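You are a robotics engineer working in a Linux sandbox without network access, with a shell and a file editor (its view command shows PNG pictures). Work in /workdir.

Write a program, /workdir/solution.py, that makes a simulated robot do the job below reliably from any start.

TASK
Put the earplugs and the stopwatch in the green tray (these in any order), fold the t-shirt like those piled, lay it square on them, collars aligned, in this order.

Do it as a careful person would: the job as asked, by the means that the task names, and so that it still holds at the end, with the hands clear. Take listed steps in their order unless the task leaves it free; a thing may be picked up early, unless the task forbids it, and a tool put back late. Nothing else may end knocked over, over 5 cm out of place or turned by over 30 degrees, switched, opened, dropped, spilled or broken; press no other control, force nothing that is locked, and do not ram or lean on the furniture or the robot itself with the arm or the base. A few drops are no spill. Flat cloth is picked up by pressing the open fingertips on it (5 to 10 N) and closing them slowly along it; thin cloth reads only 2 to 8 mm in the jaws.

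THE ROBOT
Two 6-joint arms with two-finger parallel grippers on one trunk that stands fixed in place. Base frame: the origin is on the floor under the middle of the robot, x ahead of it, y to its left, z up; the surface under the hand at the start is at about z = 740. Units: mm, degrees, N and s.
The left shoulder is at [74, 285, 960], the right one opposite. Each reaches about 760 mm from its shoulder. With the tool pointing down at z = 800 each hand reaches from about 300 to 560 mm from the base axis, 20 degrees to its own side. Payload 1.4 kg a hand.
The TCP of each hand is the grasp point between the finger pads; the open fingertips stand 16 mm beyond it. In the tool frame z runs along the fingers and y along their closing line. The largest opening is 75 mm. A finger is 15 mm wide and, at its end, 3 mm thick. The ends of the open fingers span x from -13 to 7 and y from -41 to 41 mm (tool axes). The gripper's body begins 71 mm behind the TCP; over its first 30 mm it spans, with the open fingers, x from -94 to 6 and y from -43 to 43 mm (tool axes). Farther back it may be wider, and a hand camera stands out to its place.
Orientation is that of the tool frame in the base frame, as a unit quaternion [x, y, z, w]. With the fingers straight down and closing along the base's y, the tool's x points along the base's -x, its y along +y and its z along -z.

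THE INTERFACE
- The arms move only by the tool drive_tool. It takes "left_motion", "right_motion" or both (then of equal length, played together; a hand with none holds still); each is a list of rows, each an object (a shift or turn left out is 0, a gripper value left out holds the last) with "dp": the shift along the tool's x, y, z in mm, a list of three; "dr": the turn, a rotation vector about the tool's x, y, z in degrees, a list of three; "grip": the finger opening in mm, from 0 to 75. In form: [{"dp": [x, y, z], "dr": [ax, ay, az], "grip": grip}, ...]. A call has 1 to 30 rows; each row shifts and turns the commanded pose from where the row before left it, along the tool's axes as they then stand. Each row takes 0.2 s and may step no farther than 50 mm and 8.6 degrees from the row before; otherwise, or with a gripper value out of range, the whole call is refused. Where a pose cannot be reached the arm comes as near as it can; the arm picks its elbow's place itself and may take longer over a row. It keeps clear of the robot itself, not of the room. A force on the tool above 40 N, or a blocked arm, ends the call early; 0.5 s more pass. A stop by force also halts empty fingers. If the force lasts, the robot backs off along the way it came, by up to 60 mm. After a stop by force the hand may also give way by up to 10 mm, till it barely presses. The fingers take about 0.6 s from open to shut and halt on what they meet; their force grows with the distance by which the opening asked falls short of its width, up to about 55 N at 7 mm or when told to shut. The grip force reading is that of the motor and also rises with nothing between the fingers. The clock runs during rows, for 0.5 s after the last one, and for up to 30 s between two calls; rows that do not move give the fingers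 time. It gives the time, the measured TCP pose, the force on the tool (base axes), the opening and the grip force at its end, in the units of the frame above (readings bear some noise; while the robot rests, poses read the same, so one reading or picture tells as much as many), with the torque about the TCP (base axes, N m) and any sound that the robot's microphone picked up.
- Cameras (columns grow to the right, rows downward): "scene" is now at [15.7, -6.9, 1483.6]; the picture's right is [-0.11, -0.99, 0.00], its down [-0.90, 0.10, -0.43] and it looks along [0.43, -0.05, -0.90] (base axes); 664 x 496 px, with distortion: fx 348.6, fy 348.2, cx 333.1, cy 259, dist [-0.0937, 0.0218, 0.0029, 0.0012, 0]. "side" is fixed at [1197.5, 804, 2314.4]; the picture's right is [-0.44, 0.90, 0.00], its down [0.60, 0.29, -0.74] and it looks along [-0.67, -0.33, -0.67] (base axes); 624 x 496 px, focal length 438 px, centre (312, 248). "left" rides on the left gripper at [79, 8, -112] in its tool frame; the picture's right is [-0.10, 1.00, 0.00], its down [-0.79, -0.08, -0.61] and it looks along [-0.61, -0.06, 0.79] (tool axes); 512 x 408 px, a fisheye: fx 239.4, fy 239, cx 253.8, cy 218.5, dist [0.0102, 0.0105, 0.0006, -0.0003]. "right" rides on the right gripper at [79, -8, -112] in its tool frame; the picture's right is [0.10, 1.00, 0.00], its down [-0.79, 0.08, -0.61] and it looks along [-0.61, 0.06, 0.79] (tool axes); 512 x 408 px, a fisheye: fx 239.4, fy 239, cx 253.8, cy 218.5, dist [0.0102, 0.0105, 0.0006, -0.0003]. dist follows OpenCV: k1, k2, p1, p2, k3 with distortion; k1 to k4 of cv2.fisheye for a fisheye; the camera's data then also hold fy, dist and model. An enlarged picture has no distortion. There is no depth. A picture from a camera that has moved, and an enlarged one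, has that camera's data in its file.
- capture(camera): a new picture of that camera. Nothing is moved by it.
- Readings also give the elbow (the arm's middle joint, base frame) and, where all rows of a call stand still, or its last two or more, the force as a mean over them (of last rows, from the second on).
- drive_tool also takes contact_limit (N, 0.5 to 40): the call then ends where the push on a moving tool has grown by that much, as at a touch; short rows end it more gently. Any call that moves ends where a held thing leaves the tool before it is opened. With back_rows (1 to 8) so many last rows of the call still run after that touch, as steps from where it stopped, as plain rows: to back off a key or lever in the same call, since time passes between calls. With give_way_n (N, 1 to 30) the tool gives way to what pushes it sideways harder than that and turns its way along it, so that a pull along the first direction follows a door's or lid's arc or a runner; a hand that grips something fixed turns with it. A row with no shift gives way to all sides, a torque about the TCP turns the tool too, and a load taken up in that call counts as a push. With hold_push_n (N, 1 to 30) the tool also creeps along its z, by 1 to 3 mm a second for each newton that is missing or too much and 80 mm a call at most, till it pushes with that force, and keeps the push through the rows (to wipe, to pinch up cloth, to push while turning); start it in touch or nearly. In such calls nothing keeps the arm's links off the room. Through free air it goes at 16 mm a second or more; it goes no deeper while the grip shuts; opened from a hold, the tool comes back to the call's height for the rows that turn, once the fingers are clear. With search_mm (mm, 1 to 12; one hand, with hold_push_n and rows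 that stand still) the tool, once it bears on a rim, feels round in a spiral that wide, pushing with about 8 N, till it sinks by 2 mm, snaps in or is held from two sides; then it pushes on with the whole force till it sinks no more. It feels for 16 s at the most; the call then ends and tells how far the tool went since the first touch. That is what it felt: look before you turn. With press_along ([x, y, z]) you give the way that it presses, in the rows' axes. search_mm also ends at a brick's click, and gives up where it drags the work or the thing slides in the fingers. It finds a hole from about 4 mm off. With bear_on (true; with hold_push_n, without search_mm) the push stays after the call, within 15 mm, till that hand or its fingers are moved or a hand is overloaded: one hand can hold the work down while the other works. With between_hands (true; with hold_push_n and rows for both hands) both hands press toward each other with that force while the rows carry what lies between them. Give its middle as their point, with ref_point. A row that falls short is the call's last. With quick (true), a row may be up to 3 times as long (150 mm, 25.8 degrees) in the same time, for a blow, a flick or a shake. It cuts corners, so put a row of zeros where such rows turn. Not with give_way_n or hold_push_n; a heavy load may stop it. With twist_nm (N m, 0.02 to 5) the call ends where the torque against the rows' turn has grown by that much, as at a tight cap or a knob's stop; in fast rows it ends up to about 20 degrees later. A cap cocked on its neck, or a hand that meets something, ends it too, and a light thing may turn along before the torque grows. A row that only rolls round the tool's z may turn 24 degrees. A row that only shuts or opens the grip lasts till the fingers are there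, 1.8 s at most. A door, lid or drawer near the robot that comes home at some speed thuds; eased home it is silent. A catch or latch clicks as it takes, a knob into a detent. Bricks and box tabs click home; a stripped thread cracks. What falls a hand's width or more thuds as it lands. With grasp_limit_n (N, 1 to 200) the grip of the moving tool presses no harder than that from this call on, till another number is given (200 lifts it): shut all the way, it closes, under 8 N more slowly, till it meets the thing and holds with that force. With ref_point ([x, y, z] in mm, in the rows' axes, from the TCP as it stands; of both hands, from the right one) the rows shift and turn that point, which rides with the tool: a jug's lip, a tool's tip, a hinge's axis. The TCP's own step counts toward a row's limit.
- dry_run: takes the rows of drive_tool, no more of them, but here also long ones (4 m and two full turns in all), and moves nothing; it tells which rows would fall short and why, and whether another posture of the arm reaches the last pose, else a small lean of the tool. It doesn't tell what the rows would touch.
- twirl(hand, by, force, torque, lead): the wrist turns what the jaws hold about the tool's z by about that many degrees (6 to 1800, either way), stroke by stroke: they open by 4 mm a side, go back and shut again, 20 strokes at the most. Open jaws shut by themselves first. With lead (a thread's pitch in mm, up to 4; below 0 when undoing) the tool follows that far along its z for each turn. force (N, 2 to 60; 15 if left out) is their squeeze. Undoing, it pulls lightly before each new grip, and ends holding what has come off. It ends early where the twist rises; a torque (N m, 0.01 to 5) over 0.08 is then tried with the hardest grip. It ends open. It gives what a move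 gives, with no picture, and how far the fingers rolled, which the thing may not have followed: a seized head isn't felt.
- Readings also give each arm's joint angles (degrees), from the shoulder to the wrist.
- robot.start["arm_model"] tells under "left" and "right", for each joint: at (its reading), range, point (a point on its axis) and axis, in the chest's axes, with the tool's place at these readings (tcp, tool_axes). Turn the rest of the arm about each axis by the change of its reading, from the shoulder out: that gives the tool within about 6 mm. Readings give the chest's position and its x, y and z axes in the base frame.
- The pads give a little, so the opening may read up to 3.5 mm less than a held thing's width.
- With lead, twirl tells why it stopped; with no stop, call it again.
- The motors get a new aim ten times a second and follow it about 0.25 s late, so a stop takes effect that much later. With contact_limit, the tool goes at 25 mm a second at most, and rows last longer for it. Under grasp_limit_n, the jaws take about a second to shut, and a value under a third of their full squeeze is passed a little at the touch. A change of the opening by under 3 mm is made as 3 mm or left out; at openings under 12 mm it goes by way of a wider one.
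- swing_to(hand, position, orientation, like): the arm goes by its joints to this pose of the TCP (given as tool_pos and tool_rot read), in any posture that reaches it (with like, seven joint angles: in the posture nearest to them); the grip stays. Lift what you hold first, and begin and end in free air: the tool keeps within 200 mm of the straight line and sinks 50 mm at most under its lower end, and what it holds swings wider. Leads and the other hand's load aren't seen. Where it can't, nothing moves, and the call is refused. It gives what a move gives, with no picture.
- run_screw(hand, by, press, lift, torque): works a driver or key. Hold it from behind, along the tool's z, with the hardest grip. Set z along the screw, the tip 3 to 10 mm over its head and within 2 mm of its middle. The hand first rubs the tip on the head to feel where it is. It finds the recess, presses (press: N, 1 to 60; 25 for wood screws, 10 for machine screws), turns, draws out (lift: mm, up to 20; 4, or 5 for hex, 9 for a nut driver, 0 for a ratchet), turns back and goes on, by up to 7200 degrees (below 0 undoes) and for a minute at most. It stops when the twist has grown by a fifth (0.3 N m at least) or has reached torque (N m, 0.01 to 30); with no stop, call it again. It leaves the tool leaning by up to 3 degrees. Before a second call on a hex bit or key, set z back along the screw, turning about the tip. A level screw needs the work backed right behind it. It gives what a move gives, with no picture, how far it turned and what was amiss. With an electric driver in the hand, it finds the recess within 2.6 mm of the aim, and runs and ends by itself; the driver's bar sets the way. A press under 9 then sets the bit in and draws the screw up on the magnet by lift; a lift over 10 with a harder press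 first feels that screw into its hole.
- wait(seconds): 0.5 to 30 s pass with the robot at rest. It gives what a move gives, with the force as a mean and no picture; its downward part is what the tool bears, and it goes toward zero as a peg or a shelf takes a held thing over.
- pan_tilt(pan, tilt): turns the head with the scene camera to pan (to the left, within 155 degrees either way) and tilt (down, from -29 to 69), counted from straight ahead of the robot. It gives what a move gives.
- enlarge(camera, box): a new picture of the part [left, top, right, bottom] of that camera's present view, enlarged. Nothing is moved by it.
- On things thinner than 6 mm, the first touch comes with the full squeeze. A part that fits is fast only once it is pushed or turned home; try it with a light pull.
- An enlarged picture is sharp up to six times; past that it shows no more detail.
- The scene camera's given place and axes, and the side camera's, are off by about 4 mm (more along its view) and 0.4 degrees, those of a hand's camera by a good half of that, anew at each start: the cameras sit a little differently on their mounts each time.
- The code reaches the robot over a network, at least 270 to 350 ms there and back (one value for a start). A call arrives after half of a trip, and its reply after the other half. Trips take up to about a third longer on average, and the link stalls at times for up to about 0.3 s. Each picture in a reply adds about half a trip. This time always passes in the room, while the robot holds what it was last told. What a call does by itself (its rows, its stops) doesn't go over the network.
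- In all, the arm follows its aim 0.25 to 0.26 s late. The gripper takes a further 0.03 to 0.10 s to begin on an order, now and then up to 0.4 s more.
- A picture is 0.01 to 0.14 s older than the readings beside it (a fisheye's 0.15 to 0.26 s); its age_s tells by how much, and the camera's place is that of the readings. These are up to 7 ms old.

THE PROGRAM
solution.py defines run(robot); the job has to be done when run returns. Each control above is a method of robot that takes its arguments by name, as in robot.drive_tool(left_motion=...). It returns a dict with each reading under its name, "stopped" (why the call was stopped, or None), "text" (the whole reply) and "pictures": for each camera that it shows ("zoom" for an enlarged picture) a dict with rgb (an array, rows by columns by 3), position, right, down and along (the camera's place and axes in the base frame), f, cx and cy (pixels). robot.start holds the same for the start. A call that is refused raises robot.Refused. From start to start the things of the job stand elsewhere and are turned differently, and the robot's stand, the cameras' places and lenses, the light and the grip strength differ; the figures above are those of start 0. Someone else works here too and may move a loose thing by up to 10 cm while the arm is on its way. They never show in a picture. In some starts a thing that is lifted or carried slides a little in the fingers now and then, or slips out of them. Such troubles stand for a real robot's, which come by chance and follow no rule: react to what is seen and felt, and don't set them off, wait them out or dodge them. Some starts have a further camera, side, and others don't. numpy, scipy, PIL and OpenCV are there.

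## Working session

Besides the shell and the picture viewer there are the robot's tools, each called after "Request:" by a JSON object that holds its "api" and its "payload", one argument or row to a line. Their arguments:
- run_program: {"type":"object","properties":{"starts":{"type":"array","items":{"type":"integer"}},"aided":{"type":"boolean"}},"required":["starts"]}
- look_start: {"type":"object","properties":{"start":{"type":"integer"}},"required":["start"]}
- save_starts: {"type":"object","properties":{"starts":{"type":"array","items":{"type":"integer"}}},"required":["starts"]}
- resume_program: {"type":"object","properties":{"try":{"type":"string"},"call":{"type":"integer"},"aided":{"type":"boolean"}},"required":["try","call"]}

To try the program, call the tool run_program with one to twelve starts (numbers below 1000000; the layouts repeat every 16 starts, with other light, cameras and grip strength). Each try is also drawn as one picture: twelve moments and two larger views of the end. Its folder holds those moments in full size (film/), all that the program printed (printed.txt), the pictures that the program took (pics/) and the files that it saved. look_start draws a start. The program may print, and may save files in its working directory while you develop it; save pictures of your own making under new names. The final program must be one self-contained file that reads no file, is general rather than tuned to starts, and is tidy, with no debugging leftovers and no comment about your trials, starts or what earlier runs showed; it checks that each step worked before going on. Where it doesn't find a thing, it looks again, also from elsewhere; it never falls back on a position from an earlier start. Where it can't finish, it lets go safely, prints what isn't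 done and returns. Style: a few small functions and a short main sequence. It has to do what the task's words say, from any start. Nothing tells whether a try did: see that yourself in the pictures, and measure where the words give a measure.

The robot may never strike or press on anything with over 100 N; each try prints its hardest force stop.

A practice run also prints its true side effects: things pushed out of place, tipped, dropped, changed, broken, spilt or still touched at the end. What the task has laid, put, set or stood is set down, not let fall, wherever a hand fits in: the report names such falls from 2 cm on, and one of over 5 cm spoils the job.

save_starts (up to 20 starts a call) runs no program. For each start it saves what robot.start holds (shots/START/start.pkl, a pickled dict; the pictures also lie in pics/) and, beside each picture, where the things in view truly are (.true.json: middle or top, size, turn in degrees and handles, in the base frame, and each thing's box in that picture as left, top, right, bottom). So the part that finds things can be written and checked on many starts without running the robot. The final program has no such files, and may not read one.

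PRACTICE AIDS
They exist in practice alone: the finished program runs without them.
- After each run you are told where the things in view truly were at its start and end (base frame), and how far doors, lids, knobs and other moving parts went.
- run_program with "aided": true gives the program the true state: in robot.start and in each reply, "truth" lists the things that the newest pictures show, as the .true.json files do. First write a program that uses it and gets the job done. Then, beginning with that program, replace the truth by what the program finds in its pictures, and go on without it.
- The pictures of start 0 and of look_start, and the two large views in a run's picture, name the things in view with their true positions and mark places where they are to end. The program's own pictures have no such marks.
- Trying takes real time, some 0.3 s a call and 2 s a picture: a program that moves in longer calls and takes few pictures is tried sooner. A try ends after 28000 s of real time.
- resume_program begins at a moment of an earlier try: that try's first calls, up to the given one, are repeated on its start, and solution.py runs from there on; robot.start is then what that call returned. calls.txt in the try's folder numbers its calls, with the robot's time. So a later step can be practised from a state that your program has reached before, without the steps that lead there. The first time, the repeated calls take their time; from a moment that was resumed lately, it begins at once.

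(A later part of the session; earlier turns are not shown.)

```bash
cd /workdir/dev; cat f/1_arm.py f/2_see.py
```

```text
"""Puts the earplugs and the stopwatch in the tray, then folds the t-shirt and lays it on the pile.

The shirt lies face down with its collar away from the robot. Its sides are folded onto its back and the collar is
brought down to the hem; the packet is then towed round and carried to the pile by both hands.

Places are in the base frame (mm) and angles in degrees. A hand's place is the middle between its fingertips.
"""
import re
from collections import namedtuple
from contextlib import suppress

import cv2
import numpy as np
from scipy.ndimage import binary_fill_holes, map_coordinates
from scipy.optimize import least_squares
from scipy.spatial.transform import Rotation

X, Y, UP = np.eye(3)
SIDES = {'left': 1, 'right': -1}
TABLE, CLOTH, PILE_TOP = 740., 742., 783.  # heights
OBSTACLES = {}  # name: middle, half size and top of a thing that has been seen


class Unfinished(Exception):
    """A step could not be done."""


class Missed(Exception):
    """The hands didn't get or keep the cloth and have let go, so the move may be tried anew."""


# ---------------------------------------------------------------- geometry

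def unit(degrees):
    a = np.radians(degrees)
    return np.stack([np.cos(a), np.sin(a), 0 * a], -1)


def heading(d):
    return np.degrees(np.arctan2(d[..., 1], d[..., 0]))


def left_of(d):
    return np.cross(UP, d)


def at_z(p, z=CLOTH):
    return np.array([p[0], p[1], z])


def distance(p, q):
    return np.hypot(p[0] - q[0], p[1] - q[1])


def turn(axis, degrees=1.):
    return Rotation.from_rotvec(axis * np.asarray(degrees, float)[..., None], degrees=True).as_matrix()


def rotvec(rot):
    return Rotation.from_matrix(rot).as_rotvec(degrees=True)


def angle(a, b):
    """The angle between two orientations."""
    return np.degrees(np.arccos(((a * b).sum((-2, -1)) / 2 - .5).clip(-1, 1)))


def tool(yaw=0, lean=0):
    """Orientation of a hand that faces yaw, its fingertips level and leaning that way."""
    return turn(UP, yaw) @ turn(Y, 180 - lean)


def leaning(yaw, lean, toward):
    """Orientation of a hand that faces yaw while its fingers lean toward another heading."""
    return turn(np.cross(unit(toward), UP), lean) @ tool(yaw)


# ---------------------------------------------------------------- model of the arms

BASE = {hand: np.array([60., 300. * side, 960.]) for hand, side in SIDES.items()}
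SHOULDER, UPPER_ARM, FOREARM, WRIST_LINK = 20., 264., 252.2, 74.
TIP = np.array([-3., 0., 16.])  # from the TCP, in tool axes
WRIST = TIP + [44., 0., 166.3]
LOW, HIGH = np.array([[-88., -88., -90., -72., -86., -116.], [88., 118., 159., 99.5, 86., 116.]])
STIFF = np.array([80., 80., 80., 10., 10., 10.])  # N m per radian
PLAY = np.array([.45, 1.2, .9, 1.1, .8, .8])  # by this much friction holds each joint back
REACH = 772
PLATE_FRONT, PLATE_SIDE, PLATE_TOP = 164, 440, 867  # the plate that the arms stand on
# Balls that cover a hand, in tool axes, and the radii of those along the arm followed by these.
BALLS = np.array([(-44, 0, -130), (-44, 0, -90), (-70, 25, -70), (-70, -25, -70), (-15, 25, -70), (-15, -25, -70),
                  (-15, 20, -25), (-15, -20, -25), (-3, 20, 5), (-3, -20, 5), (82, 0, -115), (40, 0, -113)]) - TIP
RADII = np.array([50] * 5 + [58] + [50] * 4 + [52] * 2 + [40] * 2 + [28] * 4 + [22, 22, 12, 12, 24, 10])
PARK = {'left': (np.array([250., 550, 930]), tool(50)), 'right': (np.array([220., -620, 930]), tool(-60))}


def inverse(hand, tip, rots):
    """Joint angles for each orientation, and the least margin that they leave to the arm's limits."""
    rots = rots.reshape(-1, 3, 3)
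    wrist = tip - rots @ WRIST - BASE[hand]
    out, x, z = unit(heading(wrist)), rots[:, :, 0], rots[:, :, 2]
    pitch = np.arctan2(-z[:, 2], (z * out).sum(1))
    ahead = (wrist * out).sum(1) - SHOULDER - WRIST_LINK * np.cos(pitch)
    high = wrist[:, 2] + WRIST_LINK * np.sin(pitch)
    span = np.hypot(ahead, high)
    bend = np.arccos(np.clip((span ** 2 - UPPER_ARM ** 2 - FOREARM ** 2) / (2 * UPPER_ARM * FOREARM), -1, 1))
    lift = np.arctan2(ahead, high) - np.arctan2(FOREARM * np.sin(bend), UPPER_ARM + FOREARM * np.cos(bend))
    unrolled = -out * np.sin(pitch)[:, None] - UP * np.cos(pitch)[:, None]
    roll = np.arctan2((np.cross(z, unrolled) * x).sum(1), (unrolled * x).sum(1))
    sway = np.arcsin((z * left_of(out)).sum(1).clip(-1, 1))
    q = np.c_[heading(wrist), np.degrees(np.c_[lift, bend, np.pi / 2 + pitch - lift - bend, sway, roll])]
    return q, np.minimum(np.minimum(q - LOW, HIGH - q).min(1), (UPPER_ARM + FOREARM - span) * .4)


def solve(hand, tip, rot):
    return inverse(hand, tip, rot)[0][0]


def forward(hand, q):
    """The hand's place and orientation and the places of shoulder, elbow and wrist, for each row of joint angles."""
    q = np.atleast_2d(q)
    out = unit(q[:, 0])
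    joints = [BASE[hand] + SHOULDER * out]
    for length, slope in zip((UPPER_ARM, FOREARM, WRIST_LINK), np.radians(np.cumsum(q[:, 1:4], 1)).T):
        joints.append(joints[-1] + length * (out * np.sin(slope)[:, None] + UP * np.cos(slope)[:, None]))
    rots = turn(UP, q[:, 0]) @ turn(Y, q[:, 1:4].sum(1)) @ turn(X, -q[:, 4]) @ turn(UP, q[:, 5])
    return joints[-1] + rots @ WRIST, rots, np.stack(joints, 1)


def levers(hand, q):
    """How far the fingertips rise (m) for a radian of each joint."""
    heights = forward(hand, q + np.r_[np.zeros((1, 6)), np.eye(6) * .01])[0][:, 2]
    return (heights[1:] - heights[0]) / np.radians(.01) / 1000


def bearing(hand, q, force):
    """What to add to the joints' aim so that the soft arm presses down with this force, within a safe offset."""
    lever = levers(hand, q)
    return np.degrees(-min(force, .056 / (lever ** 2 / STIFF).sum()) * lever / STIFF)


def hull(opening):
    """Corners of the fingers, the gripper and its camera, from the fingertips in tool axes."""
    g = opening / 2
    rings = [(16, -13, 7, g + 3.5), (-10, -34, 7, g + 8.5), (-37, -55, 7, g + 12.5), (-59, -94, 7, 62),
             (-85, -94, 7, 43), (-109, -90, 15, 32), (-174, -76, -12, 32)]
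    body = [(x, y, z) for z, back, front, half in rings for x in (back, front) for y in (-half, half)]
    camera = [(x, y, z) for x in (66, 98) for y in (-16, 16) for z in (-130, -98)]
    return np.array(body + camera + [(35, 0, -112)]) - TIP


def clearance(tip, rots, opening, sink):
    """Least distance of the hand from the robot's plate (after sinking by sink), the table and the obstacles."""
    x, y, z = np.moveaxis(rots @ hull(opening).T + np.reshape(tip, (-1, 3, 1)), 1, 0)
    room = np.maximum(np.maximum(x - PLATE_FRONT, abs(y) - PLATE_SIDE), z - sink - PLATE_TOP).min(1)
    x, y, z = x[:, 8:], y[:, 8:], z[:, 8:]
    room = np.minimum(room, z.min(1) - TABLE - 8)
    for middle, half, top in OBSTACLES.values():
        beside = np.maximum(abs(x - middle[0]) - half[0], abs(y - middle[1]) - half[1])
        room = np.minimum(room, np.maximum(beside, z - top).min(1))
    return room


def elbow_room(hand, q, tip, rots):
    """Distance by which the hand and its camera clear their own upper arm."""
    slope, out = np.radians(q[:, 1:2]), unit(q[:, 0])
    arm = (out * np.sin(slope) + UP * np.cos(slope))[:, None]
    parts = (tip - BASE[hand] - SHOULDER * out)[:, None] + BALLS[2:11] @ rots.transpose(0, 2, 1)
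    along = (parts * arm).sum(-1, keepdims=True).clip(0, UPPER_ARM)
    return (np.linalg.norm(parts - along * arm, axis=-1) - RADII[-10:-1] - ([60] * 8 + [40])).min(1)


def apart(left, right):
    """Least distance between the two arms at these joint angles."""
    def balls(hand, q):
        tips, rots, p = forward(hand, q)
        links = [p[:, i:i + 1] + (p[:, i + 1:i + 2] - p[:, i:i + 1]) * np.arange(0, 1, .2)[:, None] for i in (0, 1)]
        return np.concatenate([*links, p[:, 2:], tips[:, None] + BALLS @ rots.transpose(0, 2, 1)], 1).astype(np.float32)

    a, b = balls('left', left), balls('right', right)
    squares = (a * a).sum(-1)[:, :, None] + (b * b).sum(-1)[:, None] - 2 * a @ b.transpose(0, 2, 1)
    return (np.sqrt(squares.clip(0)) - RADII[:, None] - RADII).min((1, 2))


def other(hand):
    return 'right' if hand == 'left' else 'left'


def strain(hand, tip, rots, margin=6, opening=45, sink=0, beside=None):
    """Joint angles for each orientation, and a price for nearing limits, obstacles or the other arm's angles beside."""
    q, room = inverse(hand, tip, rots)
    free = np.minimum(clearance(tip, rots, opening, sink), elbow_room(hand, q, tip, rots))
    price = 20 * (np.maximum(margin - room, 0) + np.maximum(6 - free, 0))
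    if beside is not None:
        price += 3 * np.maximum(46 - apart(**{hand: q, other(hand): beside}), 0)
    return q, price


def spread_turns(count, most):
    axes = np.random.default_rng(0).normal(size=(count, 3))
    return turn(axes / np.linalg.norm(axes, axis=1)[:, None], most * np.linspace(0, 1, count) ** .7)


NUDGES = spread_turns(2500, 120), spread_turns(500, 24), spread_turns(500, 6)


def nearest(hand, tip, like, level=False, **limits):
    """The orientation that reaches tip freely and is least turned from like; with level, its jaws slope the same."""
    best = like
    for nudges in NUDGES:
        rots = nudges @ best
        slope = level * 600 * abs(rots[:, 2, 1] - like[2, 1])
        best = rots[np.argmin(strain(hand, tip, rots, **limits)[1] + angle(rots, like) + slope)]
    return best


def postures(tips, likes, **limits):
    """Joint angles that bring each hand to its tip, near its liked orientation and clear of the other hand."""
    q = {}
    for hand in 2 * sorted(tips, reverse=True):
        if hand not in q or len(q) == 2 and apart(**q)[0] < 44:
            rot = nearest(hand, tips[hand], likes[hand], beside=q.get(other(hand)), **limits)
            q[hand] = solve(hand, tips[hand], rot)
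    return q


# ---------------------------------------------------------------- driving the arms

class Arms:
    """Moves the arms through stations. A station maps hands to joint aims and may set 'grip', 'step' and 'rows'."""

    def __init__(self, robot):
        self.robot, self.last, self.view = robot, robot.start, None
        self.aim = {hand: self.joints(hand) for hand in SIDES}

    def pose(self, hand):
        rot = Rotation.from_quat(self.last[hand + '_tool_rot']).as_matrix()
        return self.last[hand + '_tool_pos'] + rot @ TIP, rot

    def joints(self, hand):
        return solve(hand, *self.pose(hand))

    def gap(self, hand):
        return self.last[hand + '_finger_gap']

    def steered(self, hand, q):
        """The aim that brings the sticky joints from where they are to q."""
        now = self.joints(hand)
        lag, way = self.aim[hand] - now, np.sign(q - now)
        return np.where(abs(q - now) < .1, self.aim[hand], q + np.where(way * lag > .5 * PLAY, lag, way * PLAY))

    def rows(self, station, hands):
        """The rows that lead from the present aims to the station's, which become the aims."""
        ends, count = {hand: station.get(hand, self.aim[hand]) for hand in hands}, station.get('rows', 1)
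        for hand in hands:
            tips, rots, _ = forward(hand, np.linspace(self.aim[hand], ends[hand], 9))
            shift = np.linalg.norm(np.diff(tips, axis=0), axis=1).max() / station.get('step', 44)
            count = max(count, int(np.ceil(8 * max(shift, angle(rots[:-1], rots[1:]).max() / 8.2))))
        rows = [{} for _ in range(count)]
        for hand in hands:
            tips, rots, _ = forward(hand, np.linspace(self.aim[hand], ends[hand], count + 1))
            for row, shift, a, b in zip(rows, np.diff(tips - rots @ TIP, axis=0), rots, rots[1:]):
                row[hand] = {'dp': (a.T @ shift).tolist(), 'dr': rotvec(a.T @ b).tolist()}
            if 'grip' in station and hand in station:
                rows[0][hand]['grip'] = float(station['grip'])
        self.aim.update(ends)
        return rows

    def go(self, *stations, **options):
        """Plays the stations and tells whether all went well. One that is out of reach is skipped."""
        hands = [hand for hand in SIDES if any(hand in station for station in stations)]
        rows = [(i, row) for i, station in enumerate(stations) for row in self.rows(station, hands)]
        for first in range(0, len(rows) if hands else 0, 30):
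            part = rows[first:first + 30]
            motions = {hand + '_motion': [row[hand] for _, row in part] for hand in hands}
            self.last = self.robot.drive_tool(**motions, **options)
            short = re.search(r'out of reach.*?row (\d+)', self.last['text'])
            if self.last['stopped'] or short:
                self.aim.update({hand: self.joints(hand) for hand in hands})
                if short:
                    self.go(*stations[part[min(int(short[1]), len(part)) - 1][0] + 1:], **options)
                return False
        return True

    def path(self, ways, end=None, likes=None, step=35, opening=10):
        """Stations along each hand's way, in the orientations likes or else turning evenly toward end."""
        def rots(q):
            return {h: forward(h, q[h])[1][0] for h in ways}

        q, lead, stations = {h: self.joints(h) for h in ways}, dict.fromkeys(ways, 0), []
        count = len(next(iter(ways.values())))
        if not likes:
            end = rots(postures({h: way[-1] for h, way in ways.items()}, end or rots(q), opening=opening))
        for i in range(count):
            like = {h: likes[h][i] if likes else rot @ turn(rotvec(rot.T @ end[h]), 1 / (count - i))
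                    for h, rot in rots(q).items()}
            was, q = q, postures({h: way[i] for h, way in ways.items()}, like, opening=opening)
            lead = {h: np.clip(lead[h] + 2 * (q[h] - was[h]), -PLAY, PLAY) for h in ways}
            stations.append({'step': step, **{h: q[h] + lead[h] for h in ways}})
        return stations

    def follow(self, ways, **manner):
        return self.go(*self.path(ways, **manner))

    def settle(self, hand, tip, rot, step=8, tries=1):
        """Brings a hand to rest as exactly as can be at a pose close by, unless it lands on something first."""
        q = solve(hand, tip, nearest(hand, tip, rot, level=True, margin=2, opening=self.gap(hand)))
        for _ in range(tries):
            free = self.go({hand: self.steered(hand, q), 'step': step}, {'rows': 1})
            if not free or self.last[hand + '_force'][2] > 8 or np.linalg.norm(self.pose(hand)[0] - tip) < 4.5:
                break

    def set_grip(self, hand, opening, force):
        """Stops pressing down and works the fingers where they are. Tells whether they hold something."""
        tip, rot = self.pose(hand)
        eased = {hand: solve(hand, tip + UP * 4, rot), 'rows': 3}
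        self.go(eased, {**eased, 'grip': opening, 'rows': 4 if opening else 6}, grasp_limit_n=force)
        return self.holding(hand)

    def holding(self, hand):
        return self.gap(hand) > 35 and self.last[hand + '_grasp_force'] > 5

    def travel(self, goals, **more):
        """Takes the hands through free air to their joint aims, in the order that keeps the arms farthest apart."""
        def room(order):
            at, least = dict(self.aim), 55
            for move in order:
                least = min(least, apart(**{h: np.linspace(at[h], move.get(h, at[h]), 12) for h in SIDES}).min())
                at.update(move)
            return least

        singly = [{hand: q} for hand, q in goals.items()]
        order = max([goals], singly, singly[::-1], key=room)
        if not any(self.go(*[{**move, **more} for move in order], {'rows': 1}) for _ in range(2)):
            raise Unfinished('an arm is blocked')

    def park(self, hands):
        self.travel({hand: solve(hand, *PARK[hand]) for hand in hands})

    def clear_view(self):
        """Swings the arms out of the way and turns the head to the table."""
        for hand, (tip, rot) in PARK.items():
            self.last = self.robot.swing_to(hand=hand, position=(tip - rot @ TIP).tolist(),
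                                            orientation=Rotation.from_matrix(rot).as_quat().tolist())
            self.aim[hand] = self.joints(hand) if self.last['stopped'] else solve(hand, tip, rot)
        self.robot.pan_tilt(pan=0, tilt=62)
        self.view = self.capture('scene')

    def capture(self, camera):
        return self.robot.capture(camera=camera)['pictures'][camera]

    def look(self, middle, half):
        """An enlarged picture, by the head's camera, of the table within half (x, y) of middle."""
        corners = [at_z(middle, TABLE) + [half[0] * i, half[1] * j, 0] for i in (-1, 1) for j in (-1, 1)]
        seen, size = project(self.view, corners), self.view['rgb'].shape[1::-1]
        box = np.r_[seen.min(0).clip(0, size), seen.max(0).clip(0, size)].astype(int)
        return self.robot.enlarge(camera='scene', box=box.tolist())['pictures']['zoom']

    def let_go(self):
        """Lowers whatever a hand still holds till it touches, then opens and lifts the hand."""
        for hand in SIDES:
            self.aim[hand] = self.joints(hand)
        shut = [hand for hand in SIDES if self.gap(hand) < 30 or self.holding(hand)]
        if shut:
            self.go(*self.path({hand: [at_z(self.pose(hand)[0], TABLE + 10)] for hand in shut}), contact_limit=10)
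            for hand in shut:
                self.set_grip(hand, 70, 200)
            self.follow({hand: [at_z(self.pose(hand)[0], PILE_TOP + 90)] for hand in shut})


# ---------------------------------------------------------------- seeing

CELL = 1.5  # pictures are redrawn as plans of the table, on a grid with cells of this size
GRID = np.stack(np.meshgrid(np.arange(140., 880, CELL), np.arange(-720., 720, CELL), indexing='ij'), -1)
WHOLE_TABLE = (510, 0), (340, 690)  # middle and half size of a place to look at
HALVES = ((510, 280), (340, 400)), ((510, -280), (340, 400))
SHIRT_PLACE = (480, 10), (310, 410)
COMPASS = unit(np.arange(0., 360, 3))[:, :2].T


def project(pic, points):
    """The pixels at which a picture shows these points."""
    axes = np.c_[pic['right'], pic['down'], pic['along']]
    x, y, z = np.moveaxis((np.asarray(points, float) - pic['position']) @ axes, -1, 0)
    k = pic.get('dist')
    if pic.get('model') == 'fisheye':
        r = np.hypot(x, y) + 1e-9
        t = np.minimum(np.arctan2(r, z), 1.7)
        scale = t * np.polyval(np.r_[k[::-1], 1], t * t) / r
        u, v = x * scale, y * scale
    else:
        u, v = x / z, y / z
        if k is not None:
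            r2 = u * u + v * v
            scale = 1 + k[0] * r2 + k[1] * r2 ** 2 + k[4] * r2 ** 3
            u, v = (u * scale + 2 * k[2] * u * v + k[3] * (r2 + 2 * u * u),
                    v * scale + 2 * k[3] * u * v + k[2] * (r2 + 2 * v * v))
    return np.stack([pic['f'] * u + pic['cx'], pic.get('fy', pic['f']) * v + pic['cy']], -1)


def rays(pic, pixels):
    """The directions in which a hand's fisheye sees these pixels."""
    p = (pixels - [pic['cx'], pic['cy']]) / [pic['f'], pic['fy']]
    seen = t = np.linalg.norm(p, axis=1) + 1e-9
    for _ in range(6):
        t = seen / np.polyval(np.r_[pic['dist'][::-1], 1], t * t)
    return np.c_[p * (np.sin(t) / seen)[:, None], np.cos(t)] @ np.array([pic['right'], pic['down'], pic['along']])


def grid_pixels(pic, z):
    return project(pic, np.insert(GRID, 2, z, -1)).astype(np.float32)


def plan(pic, z):
    """The picture's colours at the places of GRID on the level z."""
    rgb = cv2.GaussianBlur(pic['rgb'], (0, 0), .6)
    return cv2.remap(rgb, grid_pixels(pic, z), None, cv2.INTER_LINEAR).astype(np.float32)


def morph(mask, how, radius):
    disc = cv2.getStructuringElement(cv2.MORPH_ELLIPSE, (2 * radius + 1,) * 2)
    return cv2.morphologyEx(mask.astype(np.uint8), how, disc) > 0


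def patches(mask, least):
    """The connected parts of a plan that cover at least so many square mm, the largest first."""
    _, labels, stats, _ = cv2.connectedComponentsWithStats(mask.astype(np.uint8), connectivity=4)
    return [labels == i for i in np.argsort(-stats[:, 4]) if i and stats[i, 4] * CELL ** 2 >= least]


def blue(rgb):
    r, g, b = np.moveaxis(rgb, -1, 0)
    mask = ((b - r) / (b + r + 12) > .2) & (b > g)
    return cv2.morphologyEx(mask.astype(np.uint8), cv2.MORPH_OPEN, np.ones((3, 3))) > 0


def solid(mask):
    return binary_fill_holes(morph(mask, cv2.MORPH_CLOSE, 4))


def search(arms, name, spot, place=WHOLE_TABLE):
    """What spot finds in a picture from the head or, failing that, in wider ones and those from each hand."""
    for view in (place, WHOLE_TABLE, *HALVES):
        found = spot(arms.look(*view))
        if found is not None:
            return found
    for hand, side in SIDES.items():
        for y in (420, 150):
            arms.travel(postures({hand: np.array([450., y * side, 920])}, {hand: tool(0, 25)}))
            found = spot(arms.capture(hand))
            arms.park([hand])
            if found is not None:
                return found
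    raise Unfinished(f'cannot find the {name}')


def hand_error(arms, hand, outline, z=CLOTH + 2):
    """Shift and turn of the true hand against its reading, from how its camera sees the shirt's known outline."""
    pic, tip = arms.capture(hand), arms.pose(hand)[0]
    rgb = cv2.GaussianBlur(pic['rgb'], (0, 0), .8).astype(np.float32)
    cloth = binary_fill_holes(morph(blue(rgb), cv2.MORPH_CLOSE, 6))
    bare = ~cloth & (rgb[..., 0] > .4 * np.percentile(rgb[..., 0][~cloth], 85))
    border = cloth & ~morph(cloth, cv2.MORPH_ERODE, 1) & morph(bare, cv2.MORPH_DILATE, 5)
    sight = rays(pic, np.argwhere(border)[:, ::-1].astype(float))
    outside, inside = (cv2.distanceTransform(mask.astype(np.uint8), cv2.DIST_L2, 5) for mask in (~outline, outline))
    field = CELL * cv2.GaussianBlur(outside - inside, (0, 0), 1).astype(float)

    def landing(error):
        rot = turn(error[3:])
        eye, ray = tip + error[:3] + rot @ (pic['position'] - tip), sight @ rot.T
        far = (z - eye[2]) / np.minimum(ray[:, 2], -.05)
        p = eye[:2] + far[:, None] * ray[:, :2]
        return map_coordinates(field, ((p - GRID[0, 0]) / CELL).T, order=1, mode='nearest'), p, far

    error, spread = np.zeros(6), np.array([7., 7, 6, 3, 3, 3])
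    off, p, far = landing(error)
    keep = (far < 520) & (sight[:, 2] < -.3) & (p[:, 0] > 150) & (abs(off) < 15 + .12 * far)
    sight, weight = sight[keep], 240 * np.sqrt(-sight[keep, 2]) / far[keep]
    if len(sight) < 60:
        return error
    for scale in (12, 8, 5, 3, 2, 2, 1.5, 1.5, 1.5):
        miss = landing(error)[0] * weight
        slope = np.stack([landing(error + step)[0] * weight - miss for step in np.eye(6) * .2], 1) / .2
        trust = .1 / (scale ** 2 + miss ** 2) / (1 + (miss / scale / 3) ** 2)
        curvature = slope.T * trust @ slope + np.diag(spread ** -2)
        error = error - np.linalg.solve(curvature, slope.T @ (trust * miss) + error / spread ** 2)
    return error * ((abs(landing(error)[0] * weight) < 2).mean() > .4)


# ---------------------------------------------------------------- outlines of cloth

def extreme(points, direction):
    """The place at which the points reach farthest in that direction."""
    along = points @ direction[:2]
    return at_z(points[along > along.max() - 2.5].mean(0))


def rim(outline, u, v, along):
    """The outline's point on the side v, that far along u."""
    points = GRID[outline]
    off = abs(points @ u[:2] - along)
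    return at_z(u * along + v * (points[off < off.min() + 6] @ v[:2]).max())


def end_line(outline, middle, u):
    """How far along u the middle part of the outline reaches."""
    points = GRID[outline]
    return np.percentile(points[abs((points - middle[:2]) @ left_of(u)[:2]) < 62] @ u[:2], 99.8)


def long_axis(outline, u, first, last):
    """Far end, direction and width of a shape that lies roughly along u, from these shares of its two sides."""
    points = GRID[outline]
    along, across = points @ u[:2], points @ left_of(u)[:2]
    cuts = along.min() + np.linspace(first, last, 30) * np.ptp(along)
    sides = np.array([(across[abs(along - cut) < 2].max(), across[abs(along - cut) < 2].min()) for cut in cuts])
    middle = u * cuts.mean() + left_of(u) * sides.mean()
    u = unit(heading(u) + np.degrees(np.arctan(np.polyfit(cuts, sides.mean(1), 1)[0])))
    return at_z(middle + u * ((points @ u[:2]).max() - middle @ u)), u, np.ptp(sides.mean(0))


Flat = namedtuple('Flat', 'hem u span')  # middle of the hem, direction to the collar, half the span of the sleeves
Packet = namedtuple('Packet', 'middle u length width')  # u points to the collar
SHIRT_LENGTH, HEM_TO_CUFF = 487, 386


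def flat_frame(outline):
    """How the open shirt lies, from the outer corners of its two cuffs."""
    u = X
    for _ in range(3):
        left, right = (extreme(GRID[outline], .26 * u + side * left_of(u)) for side in (1, -1))
        u = unit(heading(left - right) - 90)
    return Flat((left + right) / 2 - HEM_TO_CUFF * u, u, distance(left, right) / 2)


def with_hem(outline, flat):
    """The outline carried on behind the robot's plate, down to the hem."""
    along, across = (GRID - flat.hem[:2]) @ flat.u[:2], GRID @ left_of(flat.u)[:2]
    band = across[outline & (along > 30) & (along < max(40, along[outline].min() + 10))]
    return outline & (along > 30) | (along > 0) & (along <= 30) & (across > band.min()) & (across < band.max())


def packet(outline, roughly):
    """The tightest box round the folded shirt, whose collar points to about that heading."""
    def ends(u, share):
        return np.percentile(GRID[outline] @ np.c_[u, left_of(u)][:2], [share, 100 - share], axis=0)

    u = min(unit(roughly + np.arange(-44., 45)), key=lambda u: np.prod(np.diff(ends(u, 1), axis=0)))
    low, high = ends(u, .2)
    return Packet(at_z((low + high) / 2 @ [u, left_of(u)]), u, *(high - low))


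def find_pile(arms):
    """The pile of folded shirts, which is the printed cloth farthest to the right; it is noted as an obstacle."""
    def spot(pic):
        found = [solid(patch) for patch in patches(blue(plan(pic, PILE_TOP - 15)), 25000)
                 if (binary_fill_holes(patch) & ~patch).sum() > 200]
        outline = min(found, key=lambda patch: GRID[patch][:, 1].mean(), default=None)
        return None if outline is None or outline.sum() * CELL ** 2 > 65000 else outline

    middle = GRID[search(arms, 'pile', spot)].mean(0)
    outline, u = search(arms, 'pile', spot, (middle, (200, 200))), X
    for _ in range(3):
        end, u, width = long_axis(outline, u, .15, .8)
    length = SHIRT_LENGTH / 2
    back = end @ u - np.percentile(GRID[outline] @ u[:2], 98) + length / 2 - 15
    middle = at_z(end - u * back + left_of(u) * 4, PILE_TOP)
    OBSTACLES['pile'] = middle, (130, 120), PILE_TOP + 2
    return Packet(middle, u, length, width)


def cloth_patches(pic, pile, z, least=300):
    """The patches of cloth in a picture that don't belong to the pile."""
    along, across = np.moveaxis((GRID - pile.middle[:2]) @ np.c_[pile.u, left_of(pile.u)][:2], -1, 0)
    return patches(blue(plan(pic, z)) & ~((abs(along - 10) < 150) & (across < 116)), least)


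def find_shirt(arms, pile, z=CLOTH + 2):
    def spot(pic):
        return next(map(solid, cloth_patches(pic, pile, z, 25000)), None)

    return search(arms, 't-shirt', spot, SHIRT_PLACE)
```

```bash
cd /workdir/dev; cat f/3_things.py
```

```text
# ---------------------------------------------------------------- the small things and the tray

# Its colour and shape (only the round jar has a lid), the height at which it is gripped and its place along the tray.
Thing = namedtuple('Thing', 'name hues vivid height body lid grip slot')
Spot = namedtuple('Spot', 'foot yaw')
Hold = namedtuple('Hold', 'foot twist lean')


def block(*levels):
    """Corners of a block from its half length, half width, height and chamfer at several levels."""
    return np.array([(i * (x - a), j * (y - b), z) for x, y, z, cut in levels
                     for a, b in ((cut, 0), (0, cut)) for i in (1, -1) for j in (1, -1)], float)


def drum(radius, *levels):
    return np.concatenate([unit(np.arange(0., 360, 10)) * radius + UP * z for z in levels])


EARPLUGS = Thing('earplugs', (8, 35), .35, 44, drum(23.5, 0, 36), drum(24.5, 36, 44), grip=18, slot=-43)
STOPWATCH = Thing('stopwatch', (34, 68), .4, 20, block((33, 25, 3, 3), (33, 25, 17, 3), (30, 22, 20, 3)), None, 6, 34)
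TRAY = Thing('green tray', (90, 160), .25, 35, block((88, 58, 0, 7), (90, 60, 35, 7)), None, 0, 0)
TRAY_FLOOR, TRAY_INSIDE = 4, (80, 50)
SPARE = {'left': 18, 'right': 36}  # room under a carried thing; the right arm stretches farther and sags more


def hull_area(pixels):
    return cv2.contourArea(cv2.convexHull(pixels.astype(np.float32)))


def fit(pic, thing, patch, start, unsure):
    """The spot at which a thing would show as this patch of pixels, if any. Its level may be off by about unsure."""
    border = cv2.findContours(patch, cv2.RETR_EXTERNAL, cv2.CHAIN_APPROX_NONE)[0][0][:, 0]
    border = border[::1 + len(border) // 120]

    def shown(shape, p):
        return project(pic, shape @ turn(UP, p[3]).T + p[:3])

    def outside(shape, p):
        return (border @ COMPASS - (shown(shape, p) @ COMPASS).max(0)).max(1)

    def misfit(p):
        off = outside(thing.body, p)
        if thing.lid is not None:
            off = np.maximum(off, -outside(thing.lid, p))
        return np.r_[off + p[4], [(p[2] - TABLE) / unsure, p[4] / .3] * 4]

    away = unit(heading(start - pic['position'][:2]))[:2]
    starts = [[*(start + away * i * 8 * (thing is EARPLUGS)), TABLE, i * 45, 0] for i in range(4)]
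    best = min((least_squares(misfit, p, loss='soft_l1', max_nfev=30) for p in starts), key=lambda result: result.cost)
    area, least = hull_area(shown(thing.body, best.x)), .65
    if thing.lid is not None:
        area, least = hull_area(shown(np.r_[thing.body, thing.lid], best.x)) - hull_area(shown(thing.lid, best.x)), .3
    matching = np.mean(abs(best.fun) < 2 + np.ptp(border, axis=0).max() / 50)
    if matching > .6 and least < patch.sum() / area < 1.5:
        return Spot(at_z(best.x, .6 * best.x[2] + .4 * TABLE), (best.x[3] + 90) % 180 - 90)
    return None


def locate(pic, thing, near=None, unsure=.1):
    """The spot of a thing in a picture: the largest patch within reach that has its colour and shape."""
    rgb = cv2.GaussianBlur(pic['rgb'], (0, 0), .7).astype(np.float32)
    white = np.median(rgb[rgb.min(2) >= np.percentile(rgb.min(2), 80)], 0)
    hue, vivid, light = np.moveaxis(cv2.cvtColor(rgb / white, cv2.COLOR_RGB2HSV), -1, 0)
    mask = (hue > thing.hues[0]) & (hue < thing.hues[1]) & (vivid > thing.vivid) & (light > .13)
    labels = cv2.connectedComponents(morph(mask, cv2.MORPH_CLOSE, 1).astype(np.uint8))[1].astype(np.float32)
    seen = cv2.remap(labels, grid_pixels(pic, TABLE + thing.height / 3), None, cv2.INTER_NEAREST).astype(int)
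    for label in np.argsort(-np.bincount(seen.ravel())[1:])[:6] + 1:
        points, patch = GRID[seen == label], (labels == label).astype(np.uint8)
        if len(points) < 25 or np.ptp(points @ COMPASS, axis=0).max() < .5 * np.ptp(thing.body):
            continue
        if thing.lid is None:
            cv2.fillConvexPoly(patch, cv2.convexHull(cv2.findNonZero(patch)), 1)
        spot = fit(pic, thing, patch, points.mean(0), unsure)
        if spot and min(distance(spot.foot, base) for base in BASE.values()) < REACH - 20:
            if near is None or distance(spot.foot, near) < 140:
                return spot
    return None


def find(arms, thing, place=WHOLE_TABLE):
    """Where a thing stands, from a look at the table and a closer one; it is noted as an obstacle."""
    rough = search(arms, thing.name, lambda pic: locate(pic, thing), place)
    spot = locate(arms.look(rough.foot, (thing.body.max() + 60,) * 2), thing, rough.foot) or rough
    half = (thing.body @ turn(UP, spot.yaw).T).max(0)[:2] + 5 if thing is TRAY else (45, 45)
    OBSTACLES[thing.name] = spot.foot, half, TABLE + thing.height + 4
    return spot


def hold_pose(hand, thing, foot, twist, lean):
    """The pose for taking a thing, twisted from the arm's heading. A flat hand takes it higher and deeper."""
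    yaw = heading(foot - BASE[hand]) + twist
    deep = np.sign(lean) * np.interp(abs(lean), (0, 44), (0, 8))
    high = np.minimum(thing.grip + np.interp(abs(lean), (0, 44, 60), (0, 5, 24)), thing.height - 4)
    return foot + unit(yaw) * deep[..., None] + UP * high[..., None], tool(yaw, lean)


def choose_holds(hand, thing, spot, goal, like):
    """The hold for taking a thing and one for setting it down level at goal."""
    twists, leans = np.arange(-112., 113, 4), np.arange(-20., 61, 2)
    twist, lean = (grid.ravel() for grid in np.meshgrid(twists, leans, indexing='ij'))

    def prices(at, any_way, like):
        tips, rots = hold_pose(hand, thing, at_z(at.foot, TABLE), twist, lean)
        q, price = strain(hand, tips, rots, margin=3, opening=75)
        askew = abs((heading(at.foot - BASE[hand]) + twist - at.yaw + 90) % 180 - 90) * (not any_way)
        price += np.minimum(askew * (1 + askew / 8), 200 + 20 * (90 - askew)) + np.maximum(45 - q[:, 2], 0)
        return (price + .15 * angle(rots, like) + .05 * abs(twist)).reshape(len(twists), -1)

    here, there = prices(spot, thing is EARPLUGS, like), prices(goal, False, tool(goal.yaw))
    total = here[:, :, None] + there.min(0) + (leans[:, None] - leans) ** 2 / 6
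    i, j, k = np.unravel_index(total.argmin(), total.shape)
    return Hold(spot.foot, twists[i], leans[j]), Hold(goal.foot, twists[there[:, k].argmin()], leans[k])


def take(arms, hand, thing, spot, goal):
    """Closes in on a thing under the hand's camera and grips it. Gives both holds and its foot in tool axes."""
    close, rot = False, tool(heading(spot.foot - BASE[hand]), 10)
    for _ in range(7):
        first, last = choose_holds(hand, thing, spot, goal, rot)
        tip, rot = hold_pose(hand, thing, *first)
        now = arms.pose(hand)
        off = distance(tip, now[0]) + angle(rot, now[1])
        if close and off < 20:
            arms.settle(hand, (tip + at_z(tip, now[0][2])) / 2, rot)
            arms.settle(hand, tip, rot, tries=3)
            if np.linalg.norm(arms.pose(hand)[0] - tip) > 12 or not arms.set_grip(hand, 0, 30):
                break
            tip, rot = arms.pose(hand)
            return first, last, (spot.foot - tip) @ rot * [1, 0, 1]
        if close and off >= 50:
            arms.follow({hand: [now[0] + UP * 50]}, opening=75)
        close = off < 50
        if close:
            arms.settle(hand, at_z(tip, spot.foot[2] + thing.height + 18), rot, step=16)
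        else:
            arms.travel(postures({hand: at_z(tip, TABLE + 90)}, {hand: rot}, opening=75), grip=75)
        spot = locate(arms.capture(hand), thing, spot.foot, unsure=5)
        if spot is None:
            break
    return None


def held_pose(hand, hold, grip):
    rot = tool(heading(hold.foot - BASE[hand]) + hold.twist, hold.lean)
    return hold.foot - rot @ grip, rot


def bring(arms, hand, first, last, grip):
    """Swings the held thing low over the table, and over what is in its way. Tells whether it is still held."""
    ends = [(heading(h.foot - BASE[hand]), distance(h.foot, BASE[hand]), h.twist, h.lean) for h in (first, last)]
    poses = []
    for way, far, twist, lean in np.linspace(*ends, int(distance(first.foot, last.foot) / 40) + 2):
        p = BASE[hand] + unit(way) * far
        under = [top for middle, half, top in OBSTACLES.values() if (abs(p - middle)[:2] < np.add(half, 75)).all()]
        poses.append(held_pose(hand, Hold(at_z(p, max([TABLE + 14, *under]) + SPARE[hand]), twist, lean), grip))
    tips, rots = zip(*poses)
    arms.go(*arms.path({hand: tips}, likes={hand: rots}, step=30, opening=50), {'rows': 1})
    return arms.holding(hand)


def set_down(arms, hand, hold, grip):
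    """Lowers the held thing till it bears lightly on what is under it. Tells whether it got all the way down."""
    tip, rot = held_pose(hand, hold, grip)
    arms.settle(hand, at_z(tip, arms.pose(hand)[0][2]), rot)
    arms.settle(hand, tip + UP * 18, rot, step=10)
    q = solve(hand, tip - UP * 8, rot)
    arms.go({hand: arms.steered(hand, q) + bearing(hand, q, 1.5), 'step': 6}, {'rows': 2})
    return arms.pose(hand)[0][2] < tip[2] + 17


def withdraw(arms, hand):
    """Opens the fingers a little where they are, lifts them clear and parks the hand."""
    arms.set_grip(hand, np.clip(arms.gap(hand) + 16, 64, 75), 200)
    tip = arms.pose(hand)[0]
    arms.follow({hand: [tip + UP * 25, at_z(tip, max(tip[2] + 60, TABLE + 115))]}, step=20, opening=64)
    arms.park([hand])


def move(arms, hand, thing, spot, goal, outline):
    """Takes a thing and sets it down at goal. If it lands on something else in the tray, it is put back."""
    first, last, grip = take(arms, hand, thing, spot, goal) or [None] * 3
    if first and bring(arms, hand, first, last, grip):
        if hand == 'right':
            set_down(arms, hand, last, grip)
        elif not set_down(arms, hand, last._replace(foot=last.foot - hand_error(arms, hand, outline)[:3]), grip):
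            if bring(arms, hand, last, first, grip):
                set_down(arms, hand, first, grip)
    withdraw(arms, hand)


def stow(arms, thing, pile):
    """Gets a thing into the tray. If only the right hand reaches it, that hand first sets it down beside the shirt."""
    place = WHOLE_TABLE
    for tries_left in range(8, -1, -1):
        tray, spot = find(arms, TRAY), find(arms, thing, place)
        del OBSTACLES[thing.name]
        if (abs((spot.foot - tray.foot) @ turn(UP, tray.yaw))[:2] < TRAY_INSIDE).all():
            return
        if not tries_left:
            raise Unfinished(f'cannot get the {thing.name} into the tray')
        outline = find_shirt(arms, pile)
        flat = flat_frame(outline)
        if distance(spot.foot, BASE['left']) < max(560, distance(spot.foot, BASE['right'])):
            hand, goal = 'left', Spot(tray.foot + unit(tray.yaw) * thing.slot + UP * TRAY_FLOOR, tray.yaw)
        else:
            v, along = left_of(flat.u), flat.hem @ flat.u + max(82, PLATE_FRONT + 118 - flat.hem[0])
            beside = at_z(rim(outline, flat.u, v, along) + v * 54, TABLE)
            hand, goal = 'right', Spot(beside, heading(beside - BASE['right']))
        move(arms, hand, thing, spot, goal, with_hem(outline, flat))
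        place = goal.foot, (130, 130)


def stow_things(arms, pile):
    """Takes the nearer and taller thing first, so that it isn't in the way of the other."""
    def rank(thing):
        return distance(find(arms, thing).foot, BASE['right']) - 3 * thing.height

    for thing in sorted((EARPLUGS, STOPWATCH), key=rank):
        stow(arms, thing, pile)
```

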